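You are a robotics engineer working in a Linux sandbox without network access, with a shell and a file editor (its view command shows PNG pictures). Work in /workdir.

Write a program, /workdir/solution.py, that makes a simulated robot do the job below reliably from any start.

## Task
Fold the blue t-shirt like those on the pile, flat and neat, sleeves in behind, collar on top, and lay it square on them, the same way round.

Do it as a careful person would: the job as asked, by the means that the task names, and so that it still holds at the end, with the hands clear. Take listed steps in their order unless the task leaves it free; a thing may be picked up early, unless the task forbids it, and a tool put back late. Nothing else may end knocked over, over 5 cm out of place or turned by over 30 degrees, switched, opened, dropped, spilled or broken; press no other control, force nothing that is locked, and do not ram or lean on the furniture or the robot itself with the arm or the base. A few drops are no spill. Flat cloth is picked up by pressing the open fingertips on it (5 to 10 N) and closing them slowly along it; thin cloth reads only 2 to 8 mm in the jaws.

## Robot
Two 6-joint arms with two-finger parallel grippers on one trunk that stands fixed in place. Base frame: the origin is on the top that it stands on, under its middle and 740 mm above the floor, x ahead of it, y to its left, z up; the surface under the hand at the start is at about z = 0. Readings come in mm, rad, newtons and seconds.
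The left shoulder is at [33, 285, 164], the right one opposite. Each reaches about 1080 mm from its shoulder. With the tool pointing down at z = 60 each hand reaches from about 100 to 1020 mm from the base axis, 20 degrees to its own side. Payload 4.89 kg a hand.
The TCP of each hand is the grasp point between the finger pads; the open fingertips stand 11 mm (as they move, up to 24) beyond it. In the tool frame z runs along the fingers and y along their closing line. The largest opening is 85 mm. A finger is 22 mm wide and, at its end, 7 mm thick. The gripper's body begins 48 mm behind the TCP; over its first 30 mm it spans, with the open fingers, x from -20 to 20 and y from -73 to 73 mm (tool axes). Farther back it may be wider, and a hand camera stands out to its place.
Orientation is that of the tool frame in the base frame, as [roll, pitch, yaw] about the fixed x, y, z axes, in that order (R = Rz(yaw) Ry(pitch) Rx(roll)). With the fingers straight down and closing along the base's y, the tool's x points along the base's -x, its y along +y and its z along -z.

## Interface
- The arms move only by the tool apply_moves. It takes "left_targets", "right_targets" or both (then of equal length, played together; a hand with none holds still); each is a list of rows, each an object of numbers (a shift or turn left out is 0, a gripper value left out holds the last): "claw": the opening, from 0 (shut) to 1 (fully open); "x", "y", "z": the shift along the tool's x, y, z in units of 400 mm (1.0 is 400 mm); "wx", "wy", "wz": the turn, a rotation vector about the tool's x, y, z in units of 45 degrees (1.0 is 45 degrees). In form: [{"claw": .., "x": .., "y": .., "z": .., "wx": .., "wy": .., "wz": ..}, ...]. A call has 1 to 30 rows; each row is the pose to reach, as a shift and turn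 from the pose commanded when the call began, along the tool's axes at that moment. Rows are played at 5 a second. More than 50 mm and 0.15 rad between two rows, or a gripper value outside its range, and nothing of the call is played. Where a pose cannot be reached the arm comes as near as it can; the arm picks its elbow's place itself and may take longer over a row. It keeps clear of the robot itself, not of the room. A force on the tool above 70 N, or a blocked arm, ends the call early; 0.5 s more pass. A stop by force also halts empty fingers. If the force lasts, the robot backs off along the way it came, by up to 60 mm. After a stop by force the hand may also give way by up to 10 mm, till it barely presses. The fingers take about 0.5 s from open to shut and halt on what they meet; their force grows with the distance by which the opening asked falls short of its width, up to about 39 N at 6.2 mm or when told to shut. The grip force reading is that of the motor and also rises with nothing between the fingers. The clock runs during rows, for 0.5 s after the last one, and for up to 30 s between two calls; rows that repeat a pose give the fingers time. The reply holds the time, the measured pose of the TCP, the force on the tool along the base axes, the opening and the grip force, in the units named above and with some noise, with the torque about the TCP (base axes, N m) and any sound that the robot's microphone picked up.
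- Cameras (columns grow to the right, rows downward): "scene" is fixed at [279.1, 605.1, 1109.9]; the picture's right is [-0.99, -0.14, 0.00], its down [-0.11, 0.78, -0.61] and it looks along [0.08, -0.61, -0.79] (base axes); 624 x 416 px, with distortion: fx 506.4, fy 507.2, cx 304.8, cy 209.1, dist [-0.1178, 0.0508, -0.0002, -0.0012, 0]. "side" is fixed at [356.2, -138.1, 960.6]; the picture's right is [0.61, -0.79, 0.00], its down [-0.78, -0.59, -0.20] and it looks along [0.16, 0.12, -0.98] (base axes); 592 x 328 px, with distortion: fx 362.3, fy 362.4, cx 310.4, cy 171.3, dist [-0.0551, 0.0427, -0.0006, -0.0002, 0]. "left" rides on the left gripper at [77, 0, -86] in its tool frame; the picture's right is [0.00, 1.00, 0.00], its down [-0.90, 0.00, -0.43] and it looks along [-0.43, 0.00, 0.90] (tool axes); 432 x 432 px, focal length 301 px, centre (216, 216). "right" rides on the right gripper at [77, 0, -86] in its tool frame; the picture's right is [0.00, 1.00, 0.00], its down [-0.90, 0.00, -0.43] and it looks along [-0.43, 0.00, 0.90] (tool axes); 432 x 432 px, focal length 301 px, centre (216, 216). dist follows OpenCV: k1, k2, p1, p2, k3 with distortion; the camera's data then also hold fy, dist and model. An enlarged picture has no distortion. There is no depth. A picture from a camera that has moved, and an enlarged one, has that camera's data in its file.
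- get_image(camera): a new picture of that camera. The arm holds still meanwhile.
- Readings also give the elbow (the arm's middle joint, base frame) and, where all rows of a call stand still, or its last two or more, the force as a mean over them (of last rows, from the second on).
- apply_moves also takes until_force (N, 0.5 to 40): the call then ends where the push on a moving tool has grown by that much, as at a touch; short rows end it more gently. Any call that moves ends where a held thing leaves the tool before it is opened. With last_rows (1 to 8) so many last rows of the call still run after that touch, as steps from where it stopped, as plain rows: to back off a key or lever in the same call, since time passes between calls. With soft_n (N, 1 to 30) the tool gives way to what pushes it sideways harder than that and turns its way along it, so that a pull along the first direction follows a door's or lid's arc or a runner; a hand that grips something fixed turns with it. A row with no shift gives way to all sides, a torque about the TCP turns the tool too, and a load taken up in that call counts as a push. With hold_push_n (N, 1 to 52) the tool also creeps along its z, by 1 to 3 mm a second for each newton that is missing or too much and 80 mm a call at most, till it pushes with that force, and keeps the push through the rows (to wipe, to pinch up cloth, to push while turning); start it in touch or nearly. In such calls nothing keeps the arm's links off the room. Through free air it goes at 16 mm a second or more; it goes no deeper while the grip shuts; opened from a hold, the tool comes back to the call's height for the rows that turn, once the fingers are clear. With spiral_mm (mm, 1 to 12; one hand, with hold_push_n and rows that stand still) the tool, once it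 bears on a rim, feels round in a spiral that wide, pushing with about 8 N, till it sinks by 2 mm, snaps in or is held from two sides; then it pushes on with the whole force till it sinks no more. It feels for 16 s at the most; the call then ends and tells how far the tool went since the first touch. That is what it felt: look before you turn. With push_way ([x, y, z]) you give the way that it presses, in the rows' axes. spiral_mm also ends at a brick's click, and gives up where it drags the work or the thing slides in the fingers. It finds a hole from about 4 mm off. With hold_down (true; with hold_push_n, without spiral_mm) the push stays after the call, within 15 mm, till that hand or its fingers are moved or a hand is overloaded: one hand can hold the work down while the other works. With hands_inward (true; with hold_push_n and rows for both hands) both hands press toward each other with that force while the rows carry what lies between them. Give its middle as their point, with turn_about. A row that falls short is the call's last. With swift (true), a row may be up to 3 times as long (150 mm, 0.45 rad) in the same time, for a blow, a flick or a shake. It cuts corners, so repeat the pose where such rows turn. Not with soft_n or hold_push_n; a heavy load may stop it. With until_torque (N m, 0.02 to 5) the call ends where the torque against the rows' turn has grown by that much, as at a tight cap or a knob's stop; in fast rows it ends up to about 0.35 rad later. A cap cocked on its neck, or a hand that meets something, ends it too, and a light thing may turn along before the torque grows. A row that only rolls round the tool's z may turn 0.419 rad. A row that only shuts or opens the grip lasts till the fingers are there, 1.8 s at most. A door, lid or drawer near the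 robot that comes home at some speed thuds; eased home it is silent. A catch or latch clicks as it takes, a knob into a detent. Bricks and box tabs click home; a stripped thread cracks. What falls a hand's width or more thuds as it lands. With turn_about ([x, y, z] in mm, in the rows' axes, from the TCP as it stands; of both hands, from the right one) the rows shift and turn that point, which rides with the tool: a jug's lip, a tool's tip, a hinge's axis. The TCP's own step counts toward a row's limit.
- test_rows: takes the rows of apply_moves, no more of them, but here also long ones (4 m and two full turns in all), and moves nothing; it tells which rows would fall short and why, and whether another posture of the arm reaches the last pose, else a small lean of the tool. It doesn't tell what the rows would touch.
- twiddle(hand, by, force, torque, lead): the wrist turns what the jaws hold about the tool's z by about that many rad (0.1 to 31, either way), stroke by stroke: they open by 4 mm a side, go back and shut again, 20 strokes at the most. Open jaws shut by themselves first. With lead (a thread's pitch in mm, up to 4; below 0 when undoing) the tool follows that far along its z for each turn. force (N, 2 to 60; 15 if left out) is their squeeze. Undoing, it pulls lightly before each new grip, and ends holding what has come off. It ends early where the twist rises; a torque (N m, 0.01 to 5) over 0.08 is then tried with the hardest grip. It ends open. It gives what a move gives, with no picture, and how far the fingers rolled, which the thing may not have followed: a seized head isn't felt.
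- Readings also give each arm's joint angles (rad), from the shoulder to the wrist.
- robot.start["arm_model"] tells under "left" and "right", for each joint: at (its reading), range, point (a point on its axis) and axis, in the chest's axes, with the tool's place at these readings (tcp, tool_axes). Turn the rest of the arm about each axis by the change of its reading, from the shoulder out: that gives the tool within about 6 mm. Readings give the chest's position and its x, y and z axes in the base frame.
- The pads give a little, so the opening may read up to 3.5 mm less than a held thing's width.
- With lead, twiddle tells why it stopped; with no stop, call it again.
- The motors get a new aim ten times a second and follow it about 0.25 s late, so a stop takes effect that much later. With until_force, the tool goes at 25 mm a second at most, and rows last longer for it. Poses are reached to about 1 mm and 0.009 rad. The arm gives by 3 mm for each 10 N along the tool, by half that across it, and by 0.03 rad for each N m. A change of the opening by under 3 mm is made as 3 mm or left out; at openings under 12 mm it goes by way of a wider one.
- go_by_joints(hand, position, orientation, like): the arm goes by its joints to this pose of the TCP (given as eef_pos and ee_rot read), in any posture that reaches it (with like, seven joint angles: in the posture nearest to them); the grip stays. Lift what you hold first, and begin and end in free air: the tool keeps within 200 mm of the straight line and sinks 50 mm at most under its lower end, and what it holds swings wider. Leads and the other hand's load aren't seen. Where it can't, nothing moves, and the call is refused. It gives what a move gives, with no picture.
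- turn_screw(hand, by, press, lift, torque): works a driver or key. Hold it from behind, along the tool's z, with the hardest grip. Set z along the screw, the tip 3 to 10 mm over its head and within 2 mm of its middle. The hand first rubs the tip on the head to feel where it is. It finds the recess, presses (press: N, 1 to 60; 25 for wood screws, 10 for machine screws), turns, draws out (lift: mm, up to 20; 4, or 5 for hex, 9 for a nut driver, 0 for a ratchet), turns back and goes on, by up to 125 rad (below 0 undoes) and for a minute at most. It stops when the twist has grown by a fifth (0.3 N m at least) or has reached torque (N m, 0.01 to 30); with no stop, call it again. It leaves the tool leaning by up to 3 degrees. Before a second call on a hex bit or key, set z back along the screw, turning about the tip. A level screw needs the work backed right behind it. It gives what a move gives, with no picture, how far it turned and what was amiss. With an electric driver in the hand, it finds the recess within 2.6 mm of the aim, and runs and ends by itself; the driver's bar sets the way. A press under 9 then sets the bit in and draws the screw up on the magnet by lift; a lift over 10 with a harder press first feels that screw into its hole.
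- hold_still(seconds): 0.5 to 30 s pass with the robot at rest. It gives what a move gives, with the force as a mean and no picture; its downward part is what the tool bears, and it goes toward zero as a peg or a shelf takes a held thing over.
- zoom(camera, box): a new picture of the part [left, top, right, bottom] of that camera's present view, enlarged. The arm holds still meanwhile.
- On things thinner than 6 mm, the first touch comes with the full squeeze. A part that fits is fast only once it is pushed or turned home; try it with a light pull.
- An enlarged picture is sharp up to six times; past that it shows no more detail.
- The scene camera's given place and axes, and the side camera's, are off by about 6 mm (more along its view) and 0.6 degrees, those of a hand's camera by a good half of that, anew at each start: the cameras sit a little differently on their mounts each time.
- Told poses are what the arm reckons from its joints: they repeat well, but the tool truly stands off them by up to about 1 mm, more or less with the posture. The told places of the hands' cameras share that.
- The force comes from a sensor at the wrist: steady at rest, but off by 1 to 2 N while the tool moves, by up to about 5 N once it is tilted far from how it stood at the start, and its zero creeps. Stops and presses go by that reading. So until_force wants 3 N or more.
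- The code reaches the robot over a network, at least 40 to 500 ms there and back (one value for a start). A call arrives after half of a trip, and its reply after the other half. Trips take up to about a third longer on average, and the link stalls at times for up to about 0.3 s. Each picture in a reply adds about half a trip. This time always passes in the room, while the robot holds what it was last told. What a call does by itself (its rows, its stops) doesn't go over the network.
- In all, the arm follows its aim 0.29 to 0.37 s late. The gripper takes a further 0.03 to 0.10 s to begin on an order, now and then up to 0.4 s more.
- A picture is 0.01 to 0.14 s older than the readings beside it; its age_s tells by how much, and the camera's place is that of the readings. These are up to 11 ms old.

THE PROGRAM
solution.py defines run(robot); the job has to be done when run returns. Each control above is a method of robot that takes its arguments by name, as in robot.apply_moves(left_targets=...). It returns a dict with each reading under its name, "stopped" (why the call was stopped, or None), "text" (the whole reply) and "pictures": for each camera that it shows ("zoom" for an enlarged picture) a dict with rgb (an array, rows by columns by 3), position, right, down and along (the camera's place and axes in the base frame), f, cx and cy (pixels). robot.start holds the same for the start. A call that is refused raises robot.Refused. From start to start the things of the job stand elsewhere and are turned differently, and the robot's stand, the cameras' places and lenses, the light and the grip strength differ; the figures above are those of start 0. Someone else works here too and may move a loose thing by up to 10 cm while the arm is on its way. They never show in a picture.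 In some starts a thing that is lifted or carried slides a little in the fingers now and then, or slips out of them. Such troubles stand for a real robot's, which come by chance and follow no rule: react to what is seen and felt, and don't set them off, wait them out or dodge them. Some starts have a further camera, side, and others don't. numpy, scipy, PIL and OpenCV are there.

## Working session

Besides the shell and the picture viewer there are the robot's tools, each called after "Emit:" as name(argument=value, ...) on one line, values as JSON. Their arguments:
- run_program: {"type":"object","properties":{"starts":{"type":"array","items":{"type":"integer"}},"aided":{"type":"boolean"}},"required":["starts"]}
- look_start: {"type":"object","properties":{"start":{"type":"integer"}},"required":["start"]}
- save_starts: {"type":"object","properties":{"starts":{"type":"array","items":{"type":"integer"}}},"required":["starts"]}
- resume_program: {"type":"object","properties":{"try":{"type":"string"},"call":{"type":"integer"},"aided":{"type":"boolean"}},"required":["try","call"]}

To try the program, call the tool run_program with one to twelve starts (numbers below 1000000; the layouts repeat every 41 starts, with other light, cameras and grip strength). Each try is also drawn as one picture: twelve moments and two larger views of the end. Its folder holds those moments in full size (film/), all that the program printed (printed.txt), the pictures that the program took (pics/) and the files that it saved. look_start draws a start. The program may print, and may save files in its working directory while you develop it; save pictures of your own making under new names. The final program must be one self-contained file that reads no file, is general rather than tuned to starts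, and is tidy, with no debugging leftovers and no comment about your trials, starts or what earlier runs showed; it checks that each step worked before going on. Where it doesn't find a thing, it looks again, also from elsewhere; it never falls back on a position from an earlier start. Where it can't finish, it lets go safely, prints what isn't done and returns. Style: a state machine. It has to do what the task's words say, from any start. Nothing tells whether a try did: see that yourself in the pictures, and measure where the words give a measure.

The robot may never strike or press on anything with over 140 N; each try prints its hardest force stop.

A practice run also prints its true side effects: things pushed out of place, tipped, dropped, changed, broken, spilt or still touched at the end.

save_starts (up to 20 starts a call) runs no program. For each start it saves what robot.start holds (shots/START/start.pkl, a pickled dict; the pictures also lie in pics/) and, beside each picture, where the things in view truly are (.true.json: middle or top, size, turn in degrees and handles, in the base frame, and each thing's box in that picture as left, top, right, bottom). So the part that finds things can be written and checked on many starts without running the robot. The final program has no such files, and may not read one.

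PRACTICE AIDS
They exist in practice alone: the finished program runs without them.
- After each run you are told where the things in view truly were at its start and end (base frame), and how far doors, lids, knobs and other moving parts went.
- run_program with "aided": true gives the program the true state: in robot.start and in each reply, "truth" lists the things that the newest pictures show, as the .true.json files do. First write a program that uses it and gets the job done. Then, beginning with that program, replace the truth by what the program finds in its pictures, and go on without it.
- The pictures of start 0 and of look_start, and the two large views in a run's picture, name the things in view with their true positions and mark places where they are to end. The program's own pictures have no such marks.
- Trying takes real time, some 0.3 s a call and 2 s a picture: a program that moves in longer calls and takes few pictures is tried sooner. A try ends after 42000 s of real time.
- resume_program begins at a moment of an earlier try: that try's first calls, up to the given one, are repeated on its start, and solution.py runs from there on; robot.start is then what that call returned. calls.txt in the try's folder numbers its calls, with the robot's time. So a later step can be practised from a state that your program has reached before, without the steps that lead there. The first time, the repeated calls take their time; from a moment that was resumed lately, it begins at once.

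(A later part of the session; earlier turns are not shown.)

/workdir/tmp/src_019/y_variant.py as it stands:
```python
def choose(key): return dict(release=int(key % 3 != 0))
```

```bash
cd /workdir && cat src/d_planning.py
```

```text
# ---------------------------------------------------------------- planning

class Arm:
    """One arm with its elbow up, as capsules, for many poses at once."""
    # Base, shoulder, upper arm, elbow, forearm, three wrist links, knuckles, camera and two fingers,
    # and the wider berth that the robot gives its own large links.
    RADII = np.array([60., 60, 50, 55, 40, 40, 39, 39, 16, 16, 10, 10])
    BERTHS = RADII + [16, 28, 12, 27, 26, 26, 0, 0, 0, 0, 0, 0]
    WRIST, TOOL = 100., 242.

    def __init__(self, start, hand):
        model = start["arm_model"][hand]
        self.base, shoulder, _, elbow, wrist, mid_wrist, _ = np.array(model["point"]) + start["chest position"]
        self.side = -1. if hand == "left" else 1.
        normal = unit(shoulder - self.base)
        self.offsets = [(point - self.base) @ normal for point in (shoulder, elbow, mid_wrist)]
        self.upper, self.fore = (length(np.cross(link, normal)) for link in (elbow - shoulder, wrist - elbow))
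        self.shortest = math.sqrt(self.upper ** 2 + self.fore ** 2
                                  + 2 * self.upper * self.fore * math.cos(model["range"][3][1]))
        self.twist_limit = model["range"][6][1]

    def solve(self, poses, opening=FULL_OPENING):
        """The capsules along a path of poses, and the margins to the arm's limits, the last joint's last."""
        tcp, axes = tool_frames(poses)
        x, y, z = axes[..., 0], axes[..., 1], axes[..., 2]
        out_shoulder, out_elbow, out_wrist = self.offsets
        flange = tcp - self.TOOL * z
        level = (flange - self.base)[..., :2]
        bearing = np.arctan2(level[..., 1], level[..., 0]) - self.side * np.arcsin(np.minimum(out_wrist / length(level), 1))
        normal = self.side * way(np.degrees(bearing) + 90)
        bent = np.cross(z, normal) * self.side
        ahead = unit(bent)
        mid_wrist = flange - self.WRIST * ahead
        span = mid_wrist - self.base - out_wrist * normal
        reach = length(span)
        along = (reach ** 2 + self.upper ** 2 - self.fore ** 2) / (2 * reach)
        aside = np.sqrt(np.maximum(self.upper ** 2 - along ** 2, 0))
        knee = self.base + unit(span) * along[..., None] + np.cross(unit(span), normal) * self.side * aside[..., None]
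        twist = np.unwrap(np.arctan2(dot(np.cross(ahead, x), z), -dot(ahead, x)), axis=-1)

        base = np.broadcast_to(self.base, tcp.shape)
        shoulder, elbow = base + out_shoulder * normal, knee + out_elbow * normal
        wrist = base + span + out_elbow * normal
        jaw = np.reshape(opening, (-1, 1)) * y
        knuckle = 50 * y + 0.2 * jaw
        links = [(base - 110 * UP, base + 25 * UP), (base + 38 * normal, base + 147 * normal),
                 (shoulder, knee + out_shoulder * normal), (elbow + 20 * normal, elbow + 150 * normal), (elbow, wrist),
                 (wrist, mid_wrist - 34 * normal), (mid_wrist - 28 * ahead, flange), (flange - 32 * z, tcp - 110 * z),
                 (tcp - 63 * z - knuckle, tcp - 63 * z + knuckle), (tcp + 82 * x - 100 * z, tcp - 45 * x - 123 * z)]
        links += [(tcp - 45 * z + sign * 0.8 * knuckle, tcp + 14 * z + sign * jaw / 2) for sign in (1, -1)]
        margins = [self.upper + self.fore - 8 - reach, reach - self.shortest - 40, length(level) - out_wrist - 25,
                   (length(bent) - 0.4) * 200, (self.twist_limit - 0.03 - np.abs(twist)) * 200]
        return np.stack([np.stack(link, -2) for link in links], -3), np.stack(margins, -1)


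@dataclass
class Plan:
    path: np.ndarray
    cost: float
    margin: float
    senses: np.ndarray = None


class Planner:
    """Bends wished-for paths till the arms can follow them, clear of each other and of the room."""
    MAST = np.array([[(-3., 0, 80), (-210, 0, 900)], [(-70, 0, 78), (48, 0, 78)], [(0, 0, 0), (0, 0, 20)]]), [31., 32., 45.]
    PARKED = np.array([[330., 480., 330., 0., 0., 90.], [330., -480., 330., 0., 0., 90.]])
    LEANS = ((0., 0.), (0., 35.), (-25., 0.), (25., 0.), (0., -25.))
    SLACK = 10.
    WALL_GAPS = np.array([35., 35, 35, 20, 20, 10, 10, 10, 10])

    def __init__(self, start):
        self.arms = [Arm(start, hand) for hand in HANDS]
        self.wall = None
        self.pile = None

    def height_over_things(self, points):
        """The distance of the points from the table and from the pile."""
        if self.pile is None:
            return points[..., 2]
        aside, above = self.pile.outside(points), points[..., 2] - self.pile.top
        from_pile = np.hypot(np.maximum(aside, 0), np.maximum(above, 0)) + np.minimum(np.maximum(aside, above), 0)
        return np.minimum(points[..., 2], from_pile)

    def margins(self, path, opening=FULL_OPENING, lowest=None, load=None, caution=3.):
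        """All that must stay above 0, per stance.

        lowest is the fingertips' least distance from table and pile, load the length of cloth that
        hangs from them, and caution a further gap to the robot's own parts and limits.
        """
        radii, berths, own, room, arms = Arm.RADII, Arm.BERTHS, [], [], []
        for k, arm in enumerate(self.arms):
            links, limits = arm.solve(path[..., k, :], opening)
            arms.append(links)
            own += [limits, link_gaps(links[..., 5:, :, :], radii[5:], links[..., :3, :, :], radii[:3] + 28),
                    link_gaps(links[..., 2:, :, :], radii[2:], *self.MAST)]
            room.append(self.height_over_things(links[..., 4:10, :, :]).min(-1) - radii[4:10] - 10)
            if self.wall is not None:
                room.append(self.wall[1] - (links[..., 3:, :, :] @ self.wall[0]).max(-1) - radii[3:] - self.WALL_GAPS)
        own.append(link_gaps(arms[0], berths, arms[1], berths))
        tips = path[..., :3]
        if lowest is not None:
            room.append(self.height_over_things(tips) - lowest)
        if load is not None:
            hooks = np.stack([tips[..., 0, :], tips.mean(-2), tips[..., 1, :]], -2)
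            cloth = np.stack([hooks, hooks - load * UP], -2), [25.] * 3
            room += [link_gaps(*cloth, links[..., :3, :, :], radii[:3]) for links in arms] + [link_gaps(*cloth, *self.MAST)]
        return np.concatenate([np.concatenate(own, -1) - caution] + room, -1)

    def bend(self, wished, give, sway=0., lean=(0., 0.), **limits):
        """The path nearest to the wished one that keeps all margins.

        give is the leeway of each number of the path, sway that of both hands together: shift and turn.
        The search begins with the hands rolled and pitched by lean.
        """
        rows = len(wished)
        leeway = np.hstack([np.broadcast_to(give, wished.shape).reshape(rows, 12), np.broadcast_to(sway, (rows, 4))])
        free = np.flatnonzero(leeway.max(0))
        leeway = np.maximum(leeway[:, free], 1e-3)
        steps = np.diff(np.eye(rows), axis=0)
        stiffness = np.diag(leeway.ravel() ** -2.) + 8 * np.kron(steps.T @ steps, np.diag(leeway.max(0) ** -2.))

        def bent(changes):
            full = np.zeros(changes.shape[:-1] + (16,))
            full[..., free] = changes
            path = wished + full[..., :12].reshape(full.shape[:-1] + (2, 6))
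            middle = path[..., :3].mean(-2, keepdims=True)
            path[..., :3] = middle + full[..., None, 12:15] + turned(path[..., :3] - middle, full[..., 15:])
            path[..., 5] += full[..., 15:]
            return path

        def cost(changes, margins):
            return changes.ravel() @ stiffness @ changes.ravel() + (np.maximum(self.SLACK - margins, 0) ** 2).sum()

        first = np.zeros((2, 6))
        first[:, 3:5] = lean
        changes = np.append(first, np.zeros(4))[free] * (leeway > 1)
        margins = self.margins(bent(changes), **limits)
        for _ in range(25):
            lack = np.maximum(self.SLACK - margins, 0)
            if not lack.any():
                break
            slopes = (self.margins(bent(changes + 0.2 * np.eye(len(free))[:, None]), **limits) - margins) / 0.2 * (lack > 0)
            curvature = stiffness + block_diag(*np.einsum("irk,jrk->rij", slopes, slopes))
            pull = np.einsum("irk,rk->ri", slopes, lack).ravel() - stiffness @ changes.ravel()
            trials = changes + np.linalg.solve(curvature, pull).reshape(changes.shape) * np.reshape([1, .5, .2, .05], (-1, 1, 1))
            before = cost(changes, margins)
            best = min(zip(trials, self.margins(bent(trials), **limits)), key=lambda trial: cost(*trial))
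            if cost(*best) < before:
                changes, margins = best
            if cost(changes, margins) > 0.99 * before:
                break
        return Plan(bent(changes), cost(changes, margins), margins.min())

    def route(self, start, goal, opening):
        """A path through free air, direct or with one hand or both drawn back on the way."""
        goal = goal.copy()
        shares = np.linspace(0, 1, 24)
        for k, arm in enumerate(self.arms):
            ends = [np.append(goal[k, :5], start[k, 5] + wrap(goal[k, 5] - start[k, 5]) + turn) for turn in (0, -360, 360)]
            goal[k] = max(ends, key=lambda end: min(arm.solve(sample(np.array([start[k], end]), shares))[1][-1, -1], 0))
        lowest = min(45., self.height_over_things(np.array([start, goal])[..., :3]).min() - self.SLACK)
        limits = dict(opening=opening, lowest=lowest)
        allowed = np.minimum(self.margins(np.array([start]), **limits), self.margins(np.array([goal]), **limits)).clip(None, 0)
        plans = []
        for aside in ([], [0], [1], [0, 1]):
            middle = (start + goal) / 2
            middle[:, 2] += np.minimum(0.3 * length(goal[:, :2] - start[:, :2]), np.maximum(260 - middle[:, 2], 0))
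            middle[aside, :5] = self.PARKED[aside, :5]
            legs = np.abs(np.diff([start, middle, goal], axis=0))
            count = int(max(length(legs[..., :3]).max() / 45, legs[..., 3:].max() / 7, 2)) + 1
            wished = sample(np.array([start, middle, goal]), np.linspace(0, 2, 2 * count + 1))
            give = np.tile([120., 120., 80., 20., 20., 30.], (len(wished), 2, 1))
            give[[0, -1]] = 0
            plan = self.bend(wished, give, **limits)
            finer = sample(plan.path, np.linspace(0, 2 * count, 4 * count + 1))
            plans.append(replace(plan, margin=(self.margins(finer, **limits) - allowed).min()))
            if plans[-1].margin > -1:
                break
        best = max(plans, key=lambda plan: plan.margin)
        if best.margin < -self.SLACK:
            raise Setback("no free way for the arms")
        return best.path

    def viewpoint(self, point, height, present, hands=(0, 1), headings=VIEW_HEADINGS, leeway=15.):
        """A stance with one hand's camera looking straight down from over the point, and that hand."""
        options = []
        for k, heading in itertools.product(hands, headings):
            wished, give = self.PARKED.copy(), np.tile([80., 80., 60., 20., 20., 30.], (2, 1))
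            angles = np.array([CAMERA_TILT, 0., heading])
            camera = point + height * UP - 0.11 * height * way(heading + 90)
            wished[k] = np.append(camera - tool_axes(angles) @ CAMERA_FROM_TIPS, angles)
            give[k] = leeway, leeway, 15, 3, 3, 15
            plan = self.bend(wished[None], give, lowest=60.)
            effort = length(point - self.arms[k].base) / 200 + abs(wrap(heading - present[k, 5])) / 120
            options.append((plan.cost + effort, plan, k))
        _, plan, k = min(options, key=lambda option: option[0])
        if plan.margin < 0:
            raise Setback("no place to look from")
        return plan.path[0], k

    def handling(self, tracks, give, sway=0., **limits):
        """The best way for the two hands to follow two tracks, each with its heading toward the cloth's edge."""
        choices = []
        for order, senses in itertools.product(([0, 1], [1, 0]), itertools.product((1, -1), repeat=2)):
            wished, senses = tracks[:, order].copy(), np.array(senses)
            wished[..., 4] *= senses
            wished[..., 5] += 90 - 90 * senses
            lack = np.maximum(self.SLACK - self.margins(wished, **limits), 0)
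            choices.append(((lack ** 2).sum(), wished, senses))
        choices.sort(key=lambda choice: choice[0])
        plans = []
        for lean in self.LEANS:
            plans += [replace(self.bend(wished, give, sway, np.outer(senses, lean), **limits), senses=senses)
                      for _, wished, senses in choices[:4]]
            best = min(plans, key=lambda plan: (plan.margin < 0, plan.cost))
            if best.margin >= 0 and best.cost < 120:
                break
        return best
```

```bash
cd /workdir && cat src/e_body.py
```

```text
# ---------------------------------------------------------------- moving

class Body:
    """The robot, moved by paths of stances."""
    ROWS_PER_CALL = 24
    MOST_CALLS = 12
    TURN_PER_ROW = 0.125
    PINCH_PUSH = 7.
    EMPTY_BELOW = 1.2

    def __init__(self, robot):
        self.robot = robot
        self.reading = robot.start
        self.mounts = {}

    def read(self, name):
        return np.array([self.reading[f"{hand}_{name}"] for hand in HANDS], float)

    def frames(self):
        return self.read("eef_pos"), Rotation.from_euler("xyz", self.read("ee_rot")).as_matrix()

    def stance(self):
        tcp, axes = self.frames()
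        angles = Rotation.from_matrix(axes @ TOOL_DOWN.T).as_euler("xyz", degrees=True)
        return np.hstack([tcp + FINGER_REACH * axes[..., 2], angles])

    def nearest(self, path):
        """The index of the path's stance that the hands are nearest to."""
        return int(length((path - self.stance())[..., :3]).sum(1).argmin())

    def holding(self):
        return self.read("opening") > self.EMPTY_BELOW

    def look(self, camera):
        return View(self.robot.get_image(camera=camera)["pictures"][camera], self.mounts.get(camera, np.zeros(6)))

    def rows_along(self, path, openings, step):
        """The stances and openings, a row apart, from where the hands stand through the path."""
        start = self.stance()
        start[:, 5] = path[0, :, 5] + wrap(start[:, 5] - path[0, :, 5])
        keys = np.concatenate([[start], path])
        tcp, axes = tool_frames(keys)
        shifts = length(np.diff(tcp, axis=0)).max(1)
        turns = np.arccos(np.clip(((axes[1:] * axes[:-1]).sum((-2, -1)) - 1) / 2, -1, 1)).max(1)
        counts = np.maximum(np.ceil(np.maximum(shifts / step, turns / self.TURN_PER_ROW)), 1).astype(int)
        stances = sample(keys, np.concatenate([k + np.arange(1, n + 1) / n for k, n in enumerate(counts)]))
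        return stances, np.repeat(np.broadcast_to(openings, len(path)), counts)

    def targets(self, stances, openings):
        (tcp, axes), (goal_tcp, goal_axes) = self.frames(), tool_frames(stances)
        targets = {}
        for k, hand in enumerate(HANDS):
            shifts = (goal_tcp[:, k] - tcp[k]) @ axes[k] / 400
            turns = Rotation.from_matrix(axes[k].T @ goal_axes[:, k]).as_rotvec() / (math.pi / 4)
            rows = np.column_stack([shifts, turns, np.clip(openings / FULL_OPENING, 0, 1)])
            targets[f"{hand}_targets"] = [dict(zip(("x", "y", "z", "wx", "wy", "wz", "claw"), row)) for row in rows.tolist()]
        return targets

    def reaches(self, path, openings):
        """Whether the robot itself finds no fault with the path."""
        picks = np.unique(np.linspace(0, len(path) - 1, 30).round().astype(int))
        try:
            return "fall short" not in self.robot.test_rows(**self.targets(path[picks], openings[picks]))["text"]
        except self.robot.Refused:
            return True

    def play(self, path, openings, step=45., **options):
        """Moves through the stances, with one opening for each of them or one for all."""
        for _ in range(self.MOST_CALLS):
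            path, openings = self.rows_along(path, openings, step)
            count = math.ceil(len(path) / math.ceil(len(path) / self.ROWS_PER_CALL))
            played = self.call(path[:count], openings[:count], options)
            path, openings = path[played:], openings[played:]
            if not len(path):
                return
        raise Setback("the arms do not get on")

    def call(self, stances, openings, options):
        """Plays one call, and tells how many rows ran: one that falls a little short is the last."""
        try:
            self.reading = self.robot.apply_moves(**self.targets(stances, openings), **options)
        except self.robot.Refused as refusal:
            raise Setback(f"a move was refused: {refusal}") from refusal
        if self.reading["stopped"]:
            raise Setback(f"a move was stopped: {self.reading['stopped']}")
        short = re.search(r"out of reach.*?row (\d+)", self.reading["text"])
        played = min(int(short[1]), len(stances)) if short else len(stances)
        if length(self.read("eef_pos") - tool_frames(stances[played - 1])[0]).max() > 30:
            raise Setback("a move fell short")
        return played

    def pinch(self, grips, senses, opening, drop):
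        """Presses the open fingertips on the cloth and sweeps the outer ones up to the inner ones."""
        self.play(np.array([open_jaws(raised(grips, 5 + drop), senses, opening, drop)]), opening, step=22.)
        self.play(np.array([self.stance()] * 3), opening, hold_push_n=self.PINCH_PUSH)
        pressed = grips.copy()
        pressed[:, :3] += (self.stance() - open_jaws(grips, senses, opening, drop))[:, :3]
        rows = np.arange(1, math.ceil((opening - 5) / 5.5) + 2)
        closing = np.array([open_jaws(pressed, senses, width, drop) for width in np.maximum(opening - 5.5 * rows, 5)])
        orders = np.clip(opening - 5.5 * (rows - 1.3), 0, opening)
        self.play(closing, np.where(orders < 12, 0, orders), hold_push_n=self.PINCH_PUSH)

    def release(self, opened_stance, opening, rows):
        """Opens the jaws over so many rows, on the way to a stance."""
        start, held = self.stance(), self.read("opening").mean()
        start[:, 5] = opened_stance[:, 5] + wrap(start[:, 5] - opened_stance[:, 5])
        ticks = np.arange(1, rows + 3)
        orders = held + (opening - held) * np.clip((ticks - 1.3) / rows, 0, 1)
        self.play(sample(np.array([start, opened_stance]), np.minimum(ticks / rows, 1)), np.where(orders < 12, 0, orders))
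```

```bash
cd /workdir && cat src/f_job.py
```

```text
# ---------------------------------------------------------------- the ways of the cloth

HOVER = 70.
FOLD_LEAN = 38.
SWEEP_LEAN = 8.
SWEEP = 60.
SIDE_GRIPS = ((326., 224., 24.), (22., 136., 2.))     # u, v, and how far short of its mirror image it is laid
CROSS_FOLD_TAKES = 36.
ROOM_AT_HEM = 95.
GRIP_FROM_CREASE = 17.
GRIP_FROM_END = 41.


@dataclass
class Handling:
    """A wished-for way of both hands: two stances that come to the cloth, those that hold it, three that leave it.

    Past the held stance of index crest, the cloth would rather fall forward than back.
    """
    tracks: np.ndarray
    give: np.ndarray
    pinch_opening: float
    pinch_drop: float
    release_opening: float
    release_rows: int
    crest: int
    sway: np.ndarray = 0.
    load: float = None

    def openings(self):
        return np.repeat([self.pinch_opening, 0., self.release_opening], [2, len(self.tracks) - 5, 3])


def poses_at(points, heading, pitch=0.):
    points, heading, pitch = np.broadcast_arrays(points, np.asarray(heading)[..., None], np.asarray(pitch)[..., None])
    return np.concatenate([points, 0 * pitch[..., :1], pitch[..., :1], heading[..., :1]], -1)


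def with_approach(held, opening, drop, let_go, drawn_off):
    """Puts the stances that come to the cloth before a held path, and those that leave the cloth after it."""
    down = open_jaws(held[0], np.ones(2), opening, drop)
    return np.concatenate([[raised(down, HOVER), down], held, [let_go, drawn_off, raised(drawn_off, HOVER)]])


def fold_over(grips, ends, heading, pile, pull=0.):
    """Takes the cloth at the grips and lays it over to the ends; heading points to the edge that is taken.

    The whole shirt is first drawn that way by pull. As the jaws open they come upright, and the
    outer fingers sweep the curled edge out flat, stopping short of the pile.
    """
    opening = 34.
    span = length(ends - grips)[:, None]
    pulling, turning = math.ceil(pull / 15), int(span.max() / 25) + 8
    angles = np.append(np.zeros(pulling), np.linspace(0, math.pi, turning))[:, None, None]
    pulled = np.minimum(15. * np.arange(len(angles)), pull)[:, None, None]
    starts = grips + pulled * way(heading) + np.minimum(3 + pulled, 10) * UP
    points = starts + (ends + pulled * way(heading) - starts) * (1 - np.cos(angles)) / 2 + 0.375 * span * np.sin(angles) * UP
    held = poses_at(points, heading, -FOLD_LEAN * angles[..., 0] / math.pi)
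    let_go = spread(poses_at(points[-1] + 4 * UP + 6 * way(heading), heading, -SWEEP_LEAN), [-1, -1], opening)
    sweep = SWEEP
    while sweep > 0 and pile.outside(let_go[:, :3] - sweep * way(heading)).min() < opening / 2 + 45:
        sweep -= 5
    tracks = with_approach(held, opening, 0., let_go, let_go - np.append(sweep * way(heading), [0, 0, 0]))
    give = np.tile([0., 0., 0., 9., 6., 4.], (len(tracks), 2, 1))
    give[:3, :, 4] = 0
    give[-3:-1, :, 4] = 2
    give[-1, :, :3] = 15
    return Handling(tracks, give, opening, 0., opening, 5, pulling + turning // 2)


def side_fold(shirt, side, pile):
    half_width = pile.box()[3] / 2 + 1
    grips = np.array([shirt.at(u, side * v) for u, v, _ in SIDE_GRIPS])
    ends = np.array([shirt.at(u, side * (2 * half_width - v + short)) for u, v, short in SIDE_GRIPS])
    return fold_over(grips, ends + np.outer([14. + 6 * len(shirt.creases), 12.], UP), shirt.heading + 90 * side, pile)


def cross_fold(shirt, top_length, pile):
    grip_u = 403.
    end_u = 2 * (COLLAR_U - top_length) - grip_u - CROSS_FOLD_TAKES
    half = np.mean([shirt.half_width(side, grip_u) for side in (1, -1)]) - GRIP_FROM_CREASE
    grips, ends = (np.array([shirt.at(u, (shirt.half_width(1, u) - shirt.half_width(-1, u)) / 2 + side * half)
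                             for side in (1, -1)]) for u in (grip_u, end_u))
    room = pile.outside(np.array([shirt.at(0, v) for v in (-half, 0, half)])).min()
    pull = np.clip(ROOM_AT_HEM - room, 0, ROOM_AT_HEM)
    return fold_over(grips, ends + 22 * UP, heading_of(grips[0] - ends[0]), pile, pull if pull > 10 else 0.)


def stacking(packet, edge, pile):
    """Takes the folded shirt by its collar end, hangs it over the pile and lays it down, folded end first."""
    pinch_opening, drop, release_opening = 46., 6., 60.
    middle, heading, size, width = packet.box()
    pile_middle, pile_heading, _, _ = pile.box()
    ahead, goal_ahead = way(heading), way(pile_heading)
    inner = (edge - middle) @ ahead - GRIP_FROM_END
    hang = inner + size / 2
    grips = middle + inner * ahead + np.outer([1, -1], way(heading + 90)) * (width / 2 - GRIP_FROM_CREASE)

    start = grips.mean(0)
    quarter = np.linspace(0, math.pi / 2, 8)[:, None]
    lift = start - 60 * ahead * (1 - np.cos(quarter)) + (3 + hang * np.sin(quarter)) * UP
    foot = pile_middle - size / 2 * goal_ahead
    high = (pile.top + hang + 35) * UP
    turn = wrap(pile_heading - heading)
    stops = np.array([lift[-1], lift[-1] * (1, 1, 0) + high, pile_middle + high, foot - 10 * goal_ahead + high])
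    count = int(max(length(stops[2] - stops[1]) / 40, abs(turn) / 7, 2)) + 1
    ticks = np.concatenate([[1 / 3, 2 / 3], np.linspace(1, 2, count + 1), [2 + 1 / 3, 2 + 2 / 3, 3]])
    quarter = np.linspace(0, math.pi / 2, 12)[:, None]
    lay = (foot + hang * goal_ahead * (0.25 * (1 - np.cos(quarter)) + 0.75 * np.sin(quarter))
           + (pile.top + 14 + (hang - 19) * (0.75 * np.cos(quarter) + 0.25 * (1 - np.sin(quarter)))) * UP)

    centres = np.vstack([lift, sample(stops, ticks), lay])
    turns = turn * np.concatenate([np.zeros(len(lift)), np.clip(ticks - 1, 0, 1), np.ones(len(lay))])
    pitches = np.full(len(centres), jaw_lean(0, drop))
    pitches[-len(lay):] = np.linspace(pitches[0], 0, len(lay))
    points = centres[:, None] + turned(grips - start, turns[:, None])
    held = poses_at(points, (heading + turns)[:, None], pitches[:, None])
    let_go = spread(held[-1], [1, 1], release_opening)
    tracks = with_approach(held, pinch_opening, drop, let_go, raised(let_go, 25.))

    give = np.tile([0., 0., 0., 9., 14., 4.], (len(tracks), 2, 1))
    give[:3, :, 4] = 0
    give[-6:-2, :, 4] = 4
    sway = np.zeros((len(tracks), 4))
    sway[2 + len(lift):-3 - len(lay)] = 50, 50, 8, 15
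    sway[-4 - len(lay):-5] = 5, 5, 0, 1
    return Handling(tracks, give, pinch_opening, drop, release_opening, 3, len(held) - len(lay), sway, hang)


# ---------------------------------------------------------------- the job

class State(Enum):
    SURVEY = auto()
    CALIBRATE = auto()
    MEASURE_PILE = auto()
    INSPECT = auto()
    FOLD_SIDE = auto()
    FOLD_ACROSS = auto()
    STACK = auto()
    VERIFY = auto()
    RECOVER = auto()
    DONE = auto()


class Job:
    LOOKOUTS = [((400., 250.), (400., -250.)), ((300., 420.), (260., -160.)), ((300., 120.), (300., -520.))]
    MOST_SETBACKS = 6
    MOST_HANDLINGS = 10
    ALL_LAYERS = 3.7

    def __init__(self, robot):
        self.body = Body(robot)
        self.planner = Planner(robot.start)
        self.fixed_cameras = [name for name in robot.start["pictures"] if name not in HANDS]
        self.planner.wall = find_wall([View(robot.start["pictures"][hand]) for hand in HANDS])
        self.shirt = self.pile = self.edges = self.chart = self.doubted = None
        self.setbacks = self.handlings = self.thin_grips = 0
        self.undone = "the shirt and the pile have not been found"

    def run(self, state=State.SURVEY):
        steps = {State.SURVEY: self.survey, State.CALIBRATE: self.calibrate, State.MEASURE_PILE: self.measure_pile,
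                 State.INSPECT: self.inspect, State.FOLD_SIDE: self.fold_side, State.FOLD_ACROSS: self.fold_across,
                 State.STACK: self.stack, State.VERIFY: self.verify, State.RECOVER: self.recover}
        while state is not State.DONE:
            try:
                state = steps[state]()
            except Setback as setback:
                print(f"{state.name}: {setback}")
                self.setbacks = max(self.setbacks, self.MOST_SETBACKS * isinstance(setback, DeadEnd)) + 1
                state = State.RECOVER if self.setbacks <= self.MOST_SETBACKS + 1 else State.DONE
        print(f"Not done: {self.undone}." if self.undone else "The shirt lies folded on the pile.")

    # states

    def survey(self):
        """Finds the pile and the shirt roughly, from more places if need be."""
        views = []
        for spots in self.LOOKOUTS:
            wished = np.array([[(*spot, 420., CAMERA_TILT, 0., 90.) for spot in spots]])
            self.travel(self.planner.bend(wished, np.array([60., 60., 30., 8., 8., 30.])).path[0])
            views += [self.body.look(camera) for camera in (*HANDS, *self.fixed_cameras)]
            chart = Chart(views, 55.)
            pile = chart.search(shirt_folded(*PACKET, top=60.))[1]
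            if chart.shows(pile):
                chart = Chart(views, ignore=pile)
                shirt = max(self.candidates(chart), key=lambda found: found[0])[1]
                if chart.shows(shirt):
                    self.shirt, self.pile = shirt, pile
                    return State.MEASURE_PILE if self.body.mounts or self.handlings or self.setbacks > 1 else State.CALIBRATE
        raise Setback("the shirt or the pile is not in sight")

    def calibrate(self):
        """Learns how the hands' cameras sit, from two views of the flat shirt with each."""
        views = []
        for k, arm in enumerate(self.planner.arms):
            point = self.shirt.middle() + 80 * way(heading_of(arm.base - self.shirt.middle()))
            headings = VIEW_HEADINGS
            for height in (480., 330.):
                stance, _ = self.planner.viewpoint(point, height, self.body.stance(), [k], headings, 50.)
                self.travel(stance)
                views.append((k, self.body.look(HANDS[k])))
                headings = [heading for heading in VIEW_HEADINGS if abs(wrap(heading - stance[k, 5])) > 70]
        mounts = fit_mounts(self.shirt, views)
        if mounts is None:
            raise Setback("the views of the shirt disagree")
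        self.body.mounts = dict(zip(HANDS, mounts))
        return State.MEASURE_PILE

    def measure_pile(self):
        """Takes the pile's height from two views, then its outline."""
        middle = self.pile.middle()
        stance, k = self.planner.viewpoint(middle, 400., self.body.stance())
        aside = stance.copy()
        aside[k, :3] += 110 * min((way(stance[k, 5] + turn) for turn in (0, 180)), key=lambda v: length(middle + v - (400, 0, 0)))
        views = []
        for goal in (self.planner.bend(aside[None], np.array([30., 30., 15., 2., 2., 2.])).path[0], stance):
            self.travel(goal)
            views.append(self.body.look(HANDS[k]))
        top = print_height(views, self.pile.at(PRINT_U, 0) + self.pile.top * UP)
        if top is None or not 10 < top < 200:
            self.pile = None
            raise Setback("the pile is not where it was seen")
        self.pile = replace(self.pile, top=top)
        self.locate_pile(views[-1])
        return State.INSPECT

    def inspect(self):
        """Looks at the shirt from above, and chooses the next step by the folds that it has."""
        height = 380. if ACROSS in self.shirt.creases else 520.
        for _ in range(3):
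            expected = self.shirt.middle()
            view = self.look_down(expected, height)
            chart = Chart([view], ignore=self.pile)
            shirt = max(self.candidates(chart), key=lambda found: found[0])[1]
            if not chart.shows(shirt):
                self.pile = None
                raise Setback("the shirt is not where it was seen")
            self.shirt = fit_shirt(shirt, outline_points(shirt, [view], self.pile))
            if length(self.shirt.middle() - expected) < 60:
                break
        self.chart, self.edges = chart, outline_points(self.shirt, [view], self.pile)
        if ACROSS in self.shirt.creases:
            self.undone = "the folded shirt is not on the pile"
            return State.STACK
        self.undone = "the shirt is not folded"
        return State.FOLD_ACROSS if len(self.shirt.creases) == 2 else State.FOLD_SIDE

    def fold_side(self):
        """Folds one side and its sleeve in, the one farther from the robot first."""
        side = max((side for side in (1, -1) if side not in self.shirt.creases),
                   key=lambda side: length(self.shirt.at(200, 100 * side)))
        self.handle(side_fold(self.shirt, side, self.pile))
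        return State.INSPECT

    def fold_across(self):
        """Folds the shoulders over onto the hem, which brings the collar on top."""
        handling = cross_fold(self.shirt, self.pile.box()[2] - 12, self.pile)
        if self.handle(handling):
            laid = handling.tracks[-4, :, :3].mean(0) * (1, 1, 0)
            self.shirt = replace(shirt_folded(*PACKET), heading=self.shirt.heading + 180,
                                 origin=laid + (SHOULDER_U - 10) * way(self.shirt.heading))
        return State.INSPECT

    def stack(self):
        """Looks at the pile once more, and lays the folded shirt on it."""
        self.locate_pile(self.look_down(self.pile.middle(), 400.))
        u, v = self.shirt.local(self.edges)
        grip_v = self.shirt.box()[3] / 2 - GRIP_FROM_CREASE
        ends = [u[(np.abs(v - side * grip_v) < 15) & (np.abs(u - SHOULDER_U) < 45)] for side in (1, -1)]
        edge = np.mean([np.percentile(end, 80) if len(end) else COLLAR_U - 10 for end in ends])
        handling = stacking(self.shirt, self.shirt.at(edge - 10 * self.thin_grips, 0), self.pile)
        if not self.handle(handling, self.ALL_LAYERS if self.thin_grips < 2 else 0.):
            return State.INSPECT
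        self.planner.pile = replace(self.pile, top=self.pile.top + 30)
        self.undone = "the shirt on the pile has not been checked"
        return State.VERIFY

    def verify(self):
        """Checks that nothing reaches beyond the pile's outline, and that the print lies where the pile's did."""
        view = self.look_down(self.pile.middle(), 420.)
        stack = replace(self.pile, top=self.pile.top + 18)
        misfit = stack.outside(outline_points(stack, [view]))
        prints = [view.ground(mask, stack.top).mean(0) - stack.at(PRINT_U, 0) for mask in view.prints()]
        square = len(misfit) > 100 and np.percentile(misfit, 98) < 25 and any(length(off[:2]) < 30 for off in prints)
        self.undone = None if square else "the shirt does not lie neat and square on the pile"
        return State.DONE

    def recover(self):
        """Lets go, backs off upward, and starts again from what is seen."""
        stance = self.body.stance()
        self.body.play(np.array([stance] * 3), 50.)
        self.body.play(np.array([raised(stance, max(150 - stance[:, 2].min(), 0))]), 50.)
        if self.setbacks > self.MOST_SETBACKS:
            return State.DONE
        return State.SURVEY if self.pile is None or self.planner.pile is None else State.INSPECT

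    # looking

    def candidates(self, chart):
        """The best match of each stage of folding; once the shirt is known, about the way round that it lay."""
        if self.shirt is None:
            return [chart.search(shirt_folded())]
        found = []
        for stage in STAGES:
            heading = self.shirt.heading + 180 * ((ACROSS in stage) != (ACROSS in self.shirt.creases))
            found.append(chart.search(shirt_folded(*stage), heading + np.arange(-36, 37, 3)))
        return found

    def locate_pile(self, view):
        chart = Chart([view], self.pile.edge_height(), ignore=self.shirt)
        pile = chart.search(shirt_folded(*PACKET, top=self.pile.top), self.pile.heading + np.arange(-45, 46, 3))[1]
        if not chart.shows(pile):
            self.pile = None
            raise Setback("the pile is not where it was seen")
        self.pile = self.planner.pile = fit_shirt(pile, outline_points(pile, [view], within=25.))

    def look_down(self, point, height):
        stance, k = self.planner.viewpoint(point, height, self.body.stance())
        self.travel(stance)
        return self.body.look(HANDS[k])

    def shirt_has_moved(self):
        """Compares what the hands see from close by with the last inspection, unless that has settled such a doubt."""
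        if self.doubted is not None and length(self.doubted.middle() - self.shirt.middle()) < 8:
            return False
        chart = Chart([self.body.look(hand).past_fingers() for hand in HANDS], ignore=self.pile)
        moved = chart.differs_from(self.chart, self.body.stance()) > 1500
        self.doubted = self.shirt if moved else None
        return moved

    # moving

    def travel(self, goal, opening=FULL_OPENING):
        self.body.play(self.planner.route(self.body.stance(), goal, opening)[1:], opening, step=48.)

    def approach(self, handling):
        """Plans a handling and goes to its first stance; plans more cautiously if the robot objects."""
        chosen = None
        for caution in (3., 11., 19.):
            plan = self.planner.handling(handling.tracks, handling.give, handling.sway,
                                         opening=handling.openings(), load=handling.load, caution=caution)
            if plan.margin < -10:
                break
            chosen = plan
            self.travel(plan.path[0], handling.pinch_opening)
            if self.body.reaches(plan.path[1:], handling.openings()[1:]):
                break
        if chosen is None:
            raise DeadEnd("the arms cannot reach")
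        return chosen

    def handle(self, handling, least_grip=0.):
        """Pinches the cloth, moves it and lets go. Tells whether it did, or found the shirt moved."""
        self.handlings += 1
        if self.handlings > self.MOST_HANDLINGS:
            raise DeadEnd("the cloth does not follow")
        plan = self.approach(handling)
        if self.shirt_has_moved():
            return False
        self.doubted = None
        held, leave = plan.path[2:-3], plan.path[-3:]
        self.body.pinch(held[0], plan.senses, handling.pinch_opening, handling.pinch_drop)
        try:
            if self.body.read("opening").min() < least_grip:
                self.thin_grips += 1
                raise Setback("a hand has not caught all layers")
            self.carry(held, handling.crest)
        except Setback:
            self.body.play(held[self.body.nearest(held)::-1], 0.)
            self.body.release(raised(plan.path[1], 6.), handling.pinch_opening, handling.release_rows)
            raise
        self.body.release(leave[0], handling.release_opening, handling.release_rows)
        self.body.play(leave[1:2], handling.release_opening, step=14.)
        self.body.play(leave[2:], handling.release_opening)
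        return True

    def carry(self, held, crest):
        """Follows the held path. Cloth that slips from a hand past the crest is still laid down ahead."""
        try:
            for part in (held[1:3], held[3:-2], held[-2:]):
                if not self.body.holding().all():
                    raise Setback("a hand holds no cloth")
                self.body.play(part, 0.)
        except Setback:
            reached = self.body.nearest(held)
            if reached < crest or self.body.holding().all():
                raise
            self.body.play(held[reached:], 0.)


def run(robot):
    Job(robot).run()
```

```bash
cd /workdir && cat src/c_vision.py; cat src/z_hooks.py src/y_variant.py
```

```text
# ---------------------------------------------------------------- seeing

def grown(mask, pixels):
    size = 2 * pixels + 1
    return cv2.dilate(mask.astype(np.uint8), cv2.getStructuringElement(cv2.MORPH_ELLIPSE, (size, size))) > 0


def opened(mask, pixels):
    return grown(~grown(~mask, pixels), pixels)


def cast(position, rays, height):
    return position + rays * (height - position[2]) / rays[:, 2:]


class View:
    """One picture, sorted by colour into cloth, table and the rest.

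    mount is how far the camera sits off its told place: a shift and a turn, in its own axes.
    """

    def __init__(self, picture, mount=np.zeros(6)):
        rgb = cv2.GaussianBlur(picture["rgb"].astype(np.float32), (0, 0), 0.8) + 4
        red, green, blue = np.log(rgb).transpose(2, 0, 1)
        tint = green - (red + blue) / 2
        self.blueness = blue - red
        self.brightness = rgb.mean(-1)
        self.cloth = opened((self.blueness > 0.15) & (tint < -0.12), 1)
        self.table = (self.blueness < -0.38) & (np.abs(tint) < 0.12)
        bluish = self.blueness > -0.08
        self.border = grown(bluish, 1) & grown(~bluish, 1) & grown(self.cloth, 3) & grown(self.table, 3)

        rows, columns = self.cloth.shape
        pixels = np.stack(np.meshgrid(np.arange(columns), np.arange(rows)), -1).astype(np.float32) + 0.5
        lens = np.array([[picture["f"], 0, picture["cx"]], [0, picture.get("fy", picture["f"]), picture["cy"]], [0, 0, 1]])
        distortion = np.array(picture.get("dist", np.zeros(5)), float)
        slopes = cv2.undistortPoints(pixels.reshape(-1, 1, 2), lens, distortion).reshape(rows, columns, 2)
        self.sights = np.dstack([slopes, np.ones((rows, columns))])
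        self.focal_length = picture["f"]
        self.told = np.array(picture["position"], float), np.array([picture[axis] for axis in ("right", "down", "along")], float)
        self.position, self.axes = self.camera(mount)

    def camera(self, mount):
        position, axes = self.told
        return position + mount[:3] @ axes, Rotation.from_rotvec(-mount[3:], degrees=True).as_matrix() @ axes

    def past_fingers(self):
        """This view of a hand's camera, without the part that its fingers may fill and without dark things."""
        view = copy.copy(self)
        clear = self.sights[..., 1] < 0.08
        view.cloth = self.cloth & clear
        view.table = opened(self.table & clear & (self.brightness > 0.5 * np.percentile(self.brightness, 80)), 3)
        return view

    def ground(self, mask, height=0.):
        """The points at this height that the masked pixels show."""
        rays = self.sights[mask] @ self.axes
        return cast(self.position, rays[rays[:, 2] < -0.25], height)

    def prints(self):
        """Masks of the white figures that are printed on cloth, the largest first."""
        if not self.cloth.any():
            return []
        white = (self.brightness > 1.7 * np.median(self.brightness[self.cloth])) & (np.abs(self.blueness + 0.1) < 0.27)
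        count, labels, stats, _ = cv2.connectedComponentsWithStats(white.astype(np.uint8))
        found = []
        for label in sorted(range(1, count), key=lambda k: -stats[k, cv2.CC_STAT_AREA])[:25]:
            mask = labels == label
            slant = -self.sights[mask].mean(0) @ self.axes[:, 2]
            area = mask.sum() * (self.position[2] / self.focal_length) ** 2 / max(slant, 0.25) ** 3
            if 1200 < area < 9000 and self.cloth[grown(mask, 4) & ~grown(mask, 2)].mean() > 0.65:
                found.append(mask)
        return found


class Chart:
    """What several views show of the table, on a coarse grid."""
    CELL = 8.
    X = np.arange(-500., 1150., CELL)
    Y = np.arange(-950., 950., CELL)

    def __init__(self, views, height=0., ignore=None):
        self.points = np.stack(np.meshgrid(self.X, self.Y, [0.], indexing="ij"), -1)[:, :, 0]
        self.cloth = np.zeros(self.points.shape[:2], np.float32)
        self.printed = self.cloth.copy()
        for view in views:
            white = np.logical_or.reduce(view.prints() + [np.zeros_like(view.cloth)])
            total, cloth, table, printed = (self.count(view.ground(mask, height)) for mask in
                                            (np.ones_like(white), view.cloth | white, view.table, white))
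            self.cloth += (cloth - table) / np.maximum(total, 1)
            self.printed += printed / np.maximum(total, 1)
        self.cloth, self.printed = np.clip(self.cloth, -1, 1), np.clip(self.printed, 0, 1)
        if ignore is not None:
            hidden = ignore.outside(self.points) < 35
            self.cloth[hidden], self.printed[hidden] = np.minimum(self.cloth[hidden], 0), 0

    def count(self, points):
        bins = [np.append(axis, axis[-1] + self.CELL) - self.CELL / 2 for axis in (self.X, self.Y)]
        return np.histogram2d(points[:, 0], points[:, 1], bins)[0]

    def search(self, shape, headings=range(0, 360, 5)):
        """The score of the best place for this shape, and the shirt at that place."""
        ticks = np.arange(-40, 41) * self.CELL
        patch = np.stack(np.meshgrid(ticks, ticks, [0.], indexing="ij"), -1)[:, :, 0]
        best = None
        for heading in headings:
            shirt = replace(shape, heading=heading)
            shirt = replace(shirt, origin=shirt.origin - shirt.middle())
            scores = self.correlate(self.cloth - 0.15, shirt.outside(patch) < 0)
            if ACROSS in shape.creases:
                scores += 5 * self.correlate(self.printed, length(patch - shirt.at(PRINT_U, 0)) < 45)
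            cell = np.unravel_index(scores.argmax(), scores.shape)
            if best is None or scores[cell] > best[0]:
                best = scores[cell], replace(shirt, origin=shirt.origin + self.points[cell])
        return best

    def shows(self, shirt):
        """Whether most of this shirt is seen where it is thought to be, with its print if that is on top."""
        inside = shirt.outside(self.points) < 0
        return np.maximum(self.cloth[inside], 0).mean() > 0.6 and (not shirt.top or self.printed[inside].sum() > 12)

    def differs_from(self, other, near):
        """The area near these points where one chart has cloth and the other bare table, well clear of its borders."""
        within = length(self.points[:, :, None, :2] - near[:, :2]).min(-1) < 150
        clashes = [~grown(sign * other.cloth < 0.5, 2) & (sign * self.cloth < -0.5) for sign in (1, -1)]
        return (np.logical_or(*clashes) & within).sum() * self.CELL ** 2

    @staticmethod
    def correlate(chart, kernel):
        return cv2.filter2D(chart.astype(np.float32), -1, kernel.astype(np.float32), borderType=cv2.BORDER_CONSTANT)


def outline_points(shirt, views, ignore=None, within=150.):
    """The points of a cloth's border that the views show near this shirt."""
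    points = np.vstack([view.ground(view.border, shirt.edge_height()) for view in views])
    distance = shirt.outside(points)
    keep = distance < within
    if ignore is not None:
        other = ignore.outside(points)
        keep &= (other > 60) | (other > distance + 10)
    return points[keep]


def fit_shirt(shirt, points):
    """Moves a shirt and its creases till its outline lies on the points."""
    names = list(shirt.creases)
    middle = shirt.middle()

    def moved(change):
        creases = {name: tuple(shirt.creases[name] + change[3 + 2 * k:5 + 2 * k]) for k, name in enumerate(names)}
        return replace(shirt.moved(change[:3], middle), creases=creases)

    leeway = np.array([30., 30., 4.] + [6., 6.] * len(names))
    change = np.zeros(len(leeway))
    for scale in (14., 5.):
        change = least_squares(lambda c: np.append(moved(c).outside(points), 3 * c / leeway), change,
                               loss="cauchy", f_scale=scale, x_scale=leeway, max_nfev=30).x
    return moved(change)


def fit_mounts(shirt, views):
    """How the hands' cameras sit, from their views (hand, view) of the flat shirt; None if these disagree."""
    height, middle = shirt.edge_height(), shirt.middle()
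    sights = []
    for _, view in views:
        border = view.sights[view.border]
        sights.append(border[np.abs(shirt.outside(cast(view.position, border @ view.axes, height))) < 35][::3])

    def misfits(change):
        placed = shirt.moved(change[12:], middle)
        cameras = [view.camera(change[6 * k:6 * k + 6]) for k, view in views]
        return [placed.outside(cast(position, border @ axes, height)) for (position, axes), border in zip(cameras, sights)]

    leeway = np.array([4., 4., 4., 0.4, 0.4, 0.4] * 2 + [30., 30., 4.])
    change = np.zeros(len(leeway))
    for scale in (10., 2.):
        change = least_squares(lambda c: np.concatenate(misfits(c) + [2 * c / leeway]), change,
                               loss="soft_l1", f_scale=scale, x_scale=leeway, max_nfev=30).x
    if all(len(misfit) > 60 and np.median(np.abs(misfit)) < 2 for misfit in misfits(change)):
        return change[:12].reshape(2, 6)
    return None


def find_wall(views):
    """The table's edge that a wall stands behind, as its normal and distance; None if there is none."""
    points = []
    for view in views:
        across, down = np.abs(view.sights[..., 0]), view.sights[..., 1]
        clear = (down < 0.55) & ((down < 0.08) | (across < 0.26))
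        pale = ~view.table & (np.abs(view.blueness + 0.08) < 0.27) & clear
        pale = grown(opened(pale, 4), 3)
        points.append(view.ground(view.table & grown(~view.table, 1) & pale & clear))
    points = np.vstack(points)
    best = 40, None
    for heading in np.arange(-100., 100., 0.5):
        counts, steps = np.histogram(points @ way(heading), np.arange(350., 1300., 4.))
        counts = np.convolve(counts, np.ones(3), "same")
        if counts.max() > best[0]:
            best = counts.max(), (way(heading), steps[counts.argmax()] + 2)
    return best[1]


def print_height(views, near):
    """The height of the print near this point, from where the views' lines of sight cross."""
    normal, target = np.zeros((3, 3)), np.zeros(3)
    for view in views:
        masks = [mask for mask in view.prints() if length(view.ground(mask, near[2]).mean(0) - near) < 90]
        if not masks:
            return None
        ray = unit(view.ground(masks[0], near[2]).mean(0) - view.position)
        across = np.eye(3) - np.outer(ray, ray)
        normal, target = normal + across, target + across @ view.position
    return np.linalg.solve(normal, target)[2]



# ================================================================ development hooks
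import time
_T0 = time.time()
_N = [0]
np.set_printoptions(precision=1, suppress=True, linewidth=200)
def _desc(s):
    if s is None: return None
    out = f"o {s.origin[:2]} h {wrap(s.heading):.1f} " + str({k: tuple(np.round(v).astype(int).tolist()) for k, v in s.creases.items()})
    if ACROSS in s.creases:
        m, h, l, w = s.box(); out += f" box {m[:2]} {h:.1f} {l:.0f}x{w:.0f} top {s.top:.1f}"
    return out
def _truth(rep, piles=False):
    tr = rep.get("truth")
    if not tr: return
    for t in (tr["things"] if isinstance(tr, dict) and "things" in tr else tr):
        if t.get("name") == "blue t-shirt":
            print("      TRUTH", {k: np.array(t[k]).astype(int).tolist() for k in ("corners", "top_z", "neck") if k in t})
        elif piles: print("      TRUTH", t.get("centre"), t.get("yaw"))
_call, _look = Body.call, Body.look
def call(self, stances, openings, options):
    _N[0] += 1
    try: return _call(self, stances, openings, options)
    finally:
        err = self.read("eef_pos") - tool_frames(stances)[0][-1]; st = self.stance()
        print(f"  [{_N[0]}] t={self.reading['t']} w={time.time()-_T0:.0f} n={len(stances)} {'P' if options else ''} L{st[0].round().astype(int)} R{st[1].round().astype(int)} err {err[0]}{err[1]} open {self.read('opening')} Fz {self.read('ft_force')[:, 2]}", flush=True)
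        extra = [l for l in self.reading["text"].splitlines() if l.split(":")[0] not in self.robot.start and l.strip() and "joints allow a turn" not in l]
        if extra: print("      TEXT", [l[:330] for l in extra[:3]])
def look(self, camera):
    _N[0] += 1
    rep = self.robot.get_image(camera=camera); self.last_image = rep
    print(f"  [{_N[0]}] look {camera} w={time.time()-_T0:.0f}", flush=True)
    return View(rep["pictures"][camera], self.mounts.get(camera, np.zeros(6)))
Body.call, Body.look = call, look
def _wrap(name):
    f = getattr(Job, name)
    def g(self):
        print(f"== {name}", flush=True)
        state = f(self)
        if name in ("survey", "measure_pile", "stack"): print("   pile", _desc(self.pile))
        if name in ("survey", "inspect"): print("   shirt", _desc(self.shirt))
        if name == "calibrate": print("   mounts", {h: np.round(m, 2).tolist() for h, m in self.body.mounts.items()})
        if name == "inspect": print("   misfit", np.percentile(self.shirt.outside(self.edges), [0.5, 5, 50, 95, 99.5]))
        if name in ("inspect", "verify", "measure_pile"): _truth(self.body.last_image, name != "inspect")
        return state
    setattr(Job, name, g)
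for _n in "survey calibrate measure_pile inspect fold_side fold_across stack verify recover".split(): _wrap(_n)
_handling = Planner.handling
def handling(self, *a, **k):
    p = _handling(self, *a, **k); print(f"   plan cost {p.cost:.0f} margin {p.margin:.0f} senses {p.senses}"); return p
Planner.handling = handling
_differs = Chart.differs_from
def differs(self, other, near):
    a = _differs(self, other, near); print("   close-up clash", a); return a
Chart.differs_from = differs
def reaches(self, path, openings):
    picks = np.unique(np.linspace(0, len(path) - 1, 30).round().astype(int))
    try: text = self.robot.test_rows(**self.targets(path[picks], openings[picks]))["text"]
    except self.robot.Refused as e: text = "refused " + str(e)
    _N[0] += 1
    if "every row" not in text: print("   TEST", text[:400])
    return "fall short" not in text
Body.reaches = reaches
VARIANT = {}
_run = run
def run(robot):
    key = int(round(robot.start["left_eef_pos"][0] * 10))
    VARIANT.update(choose(key)); print("VARIANT", VARIANT)
    _run(robot)
def choose(key): return {}
```

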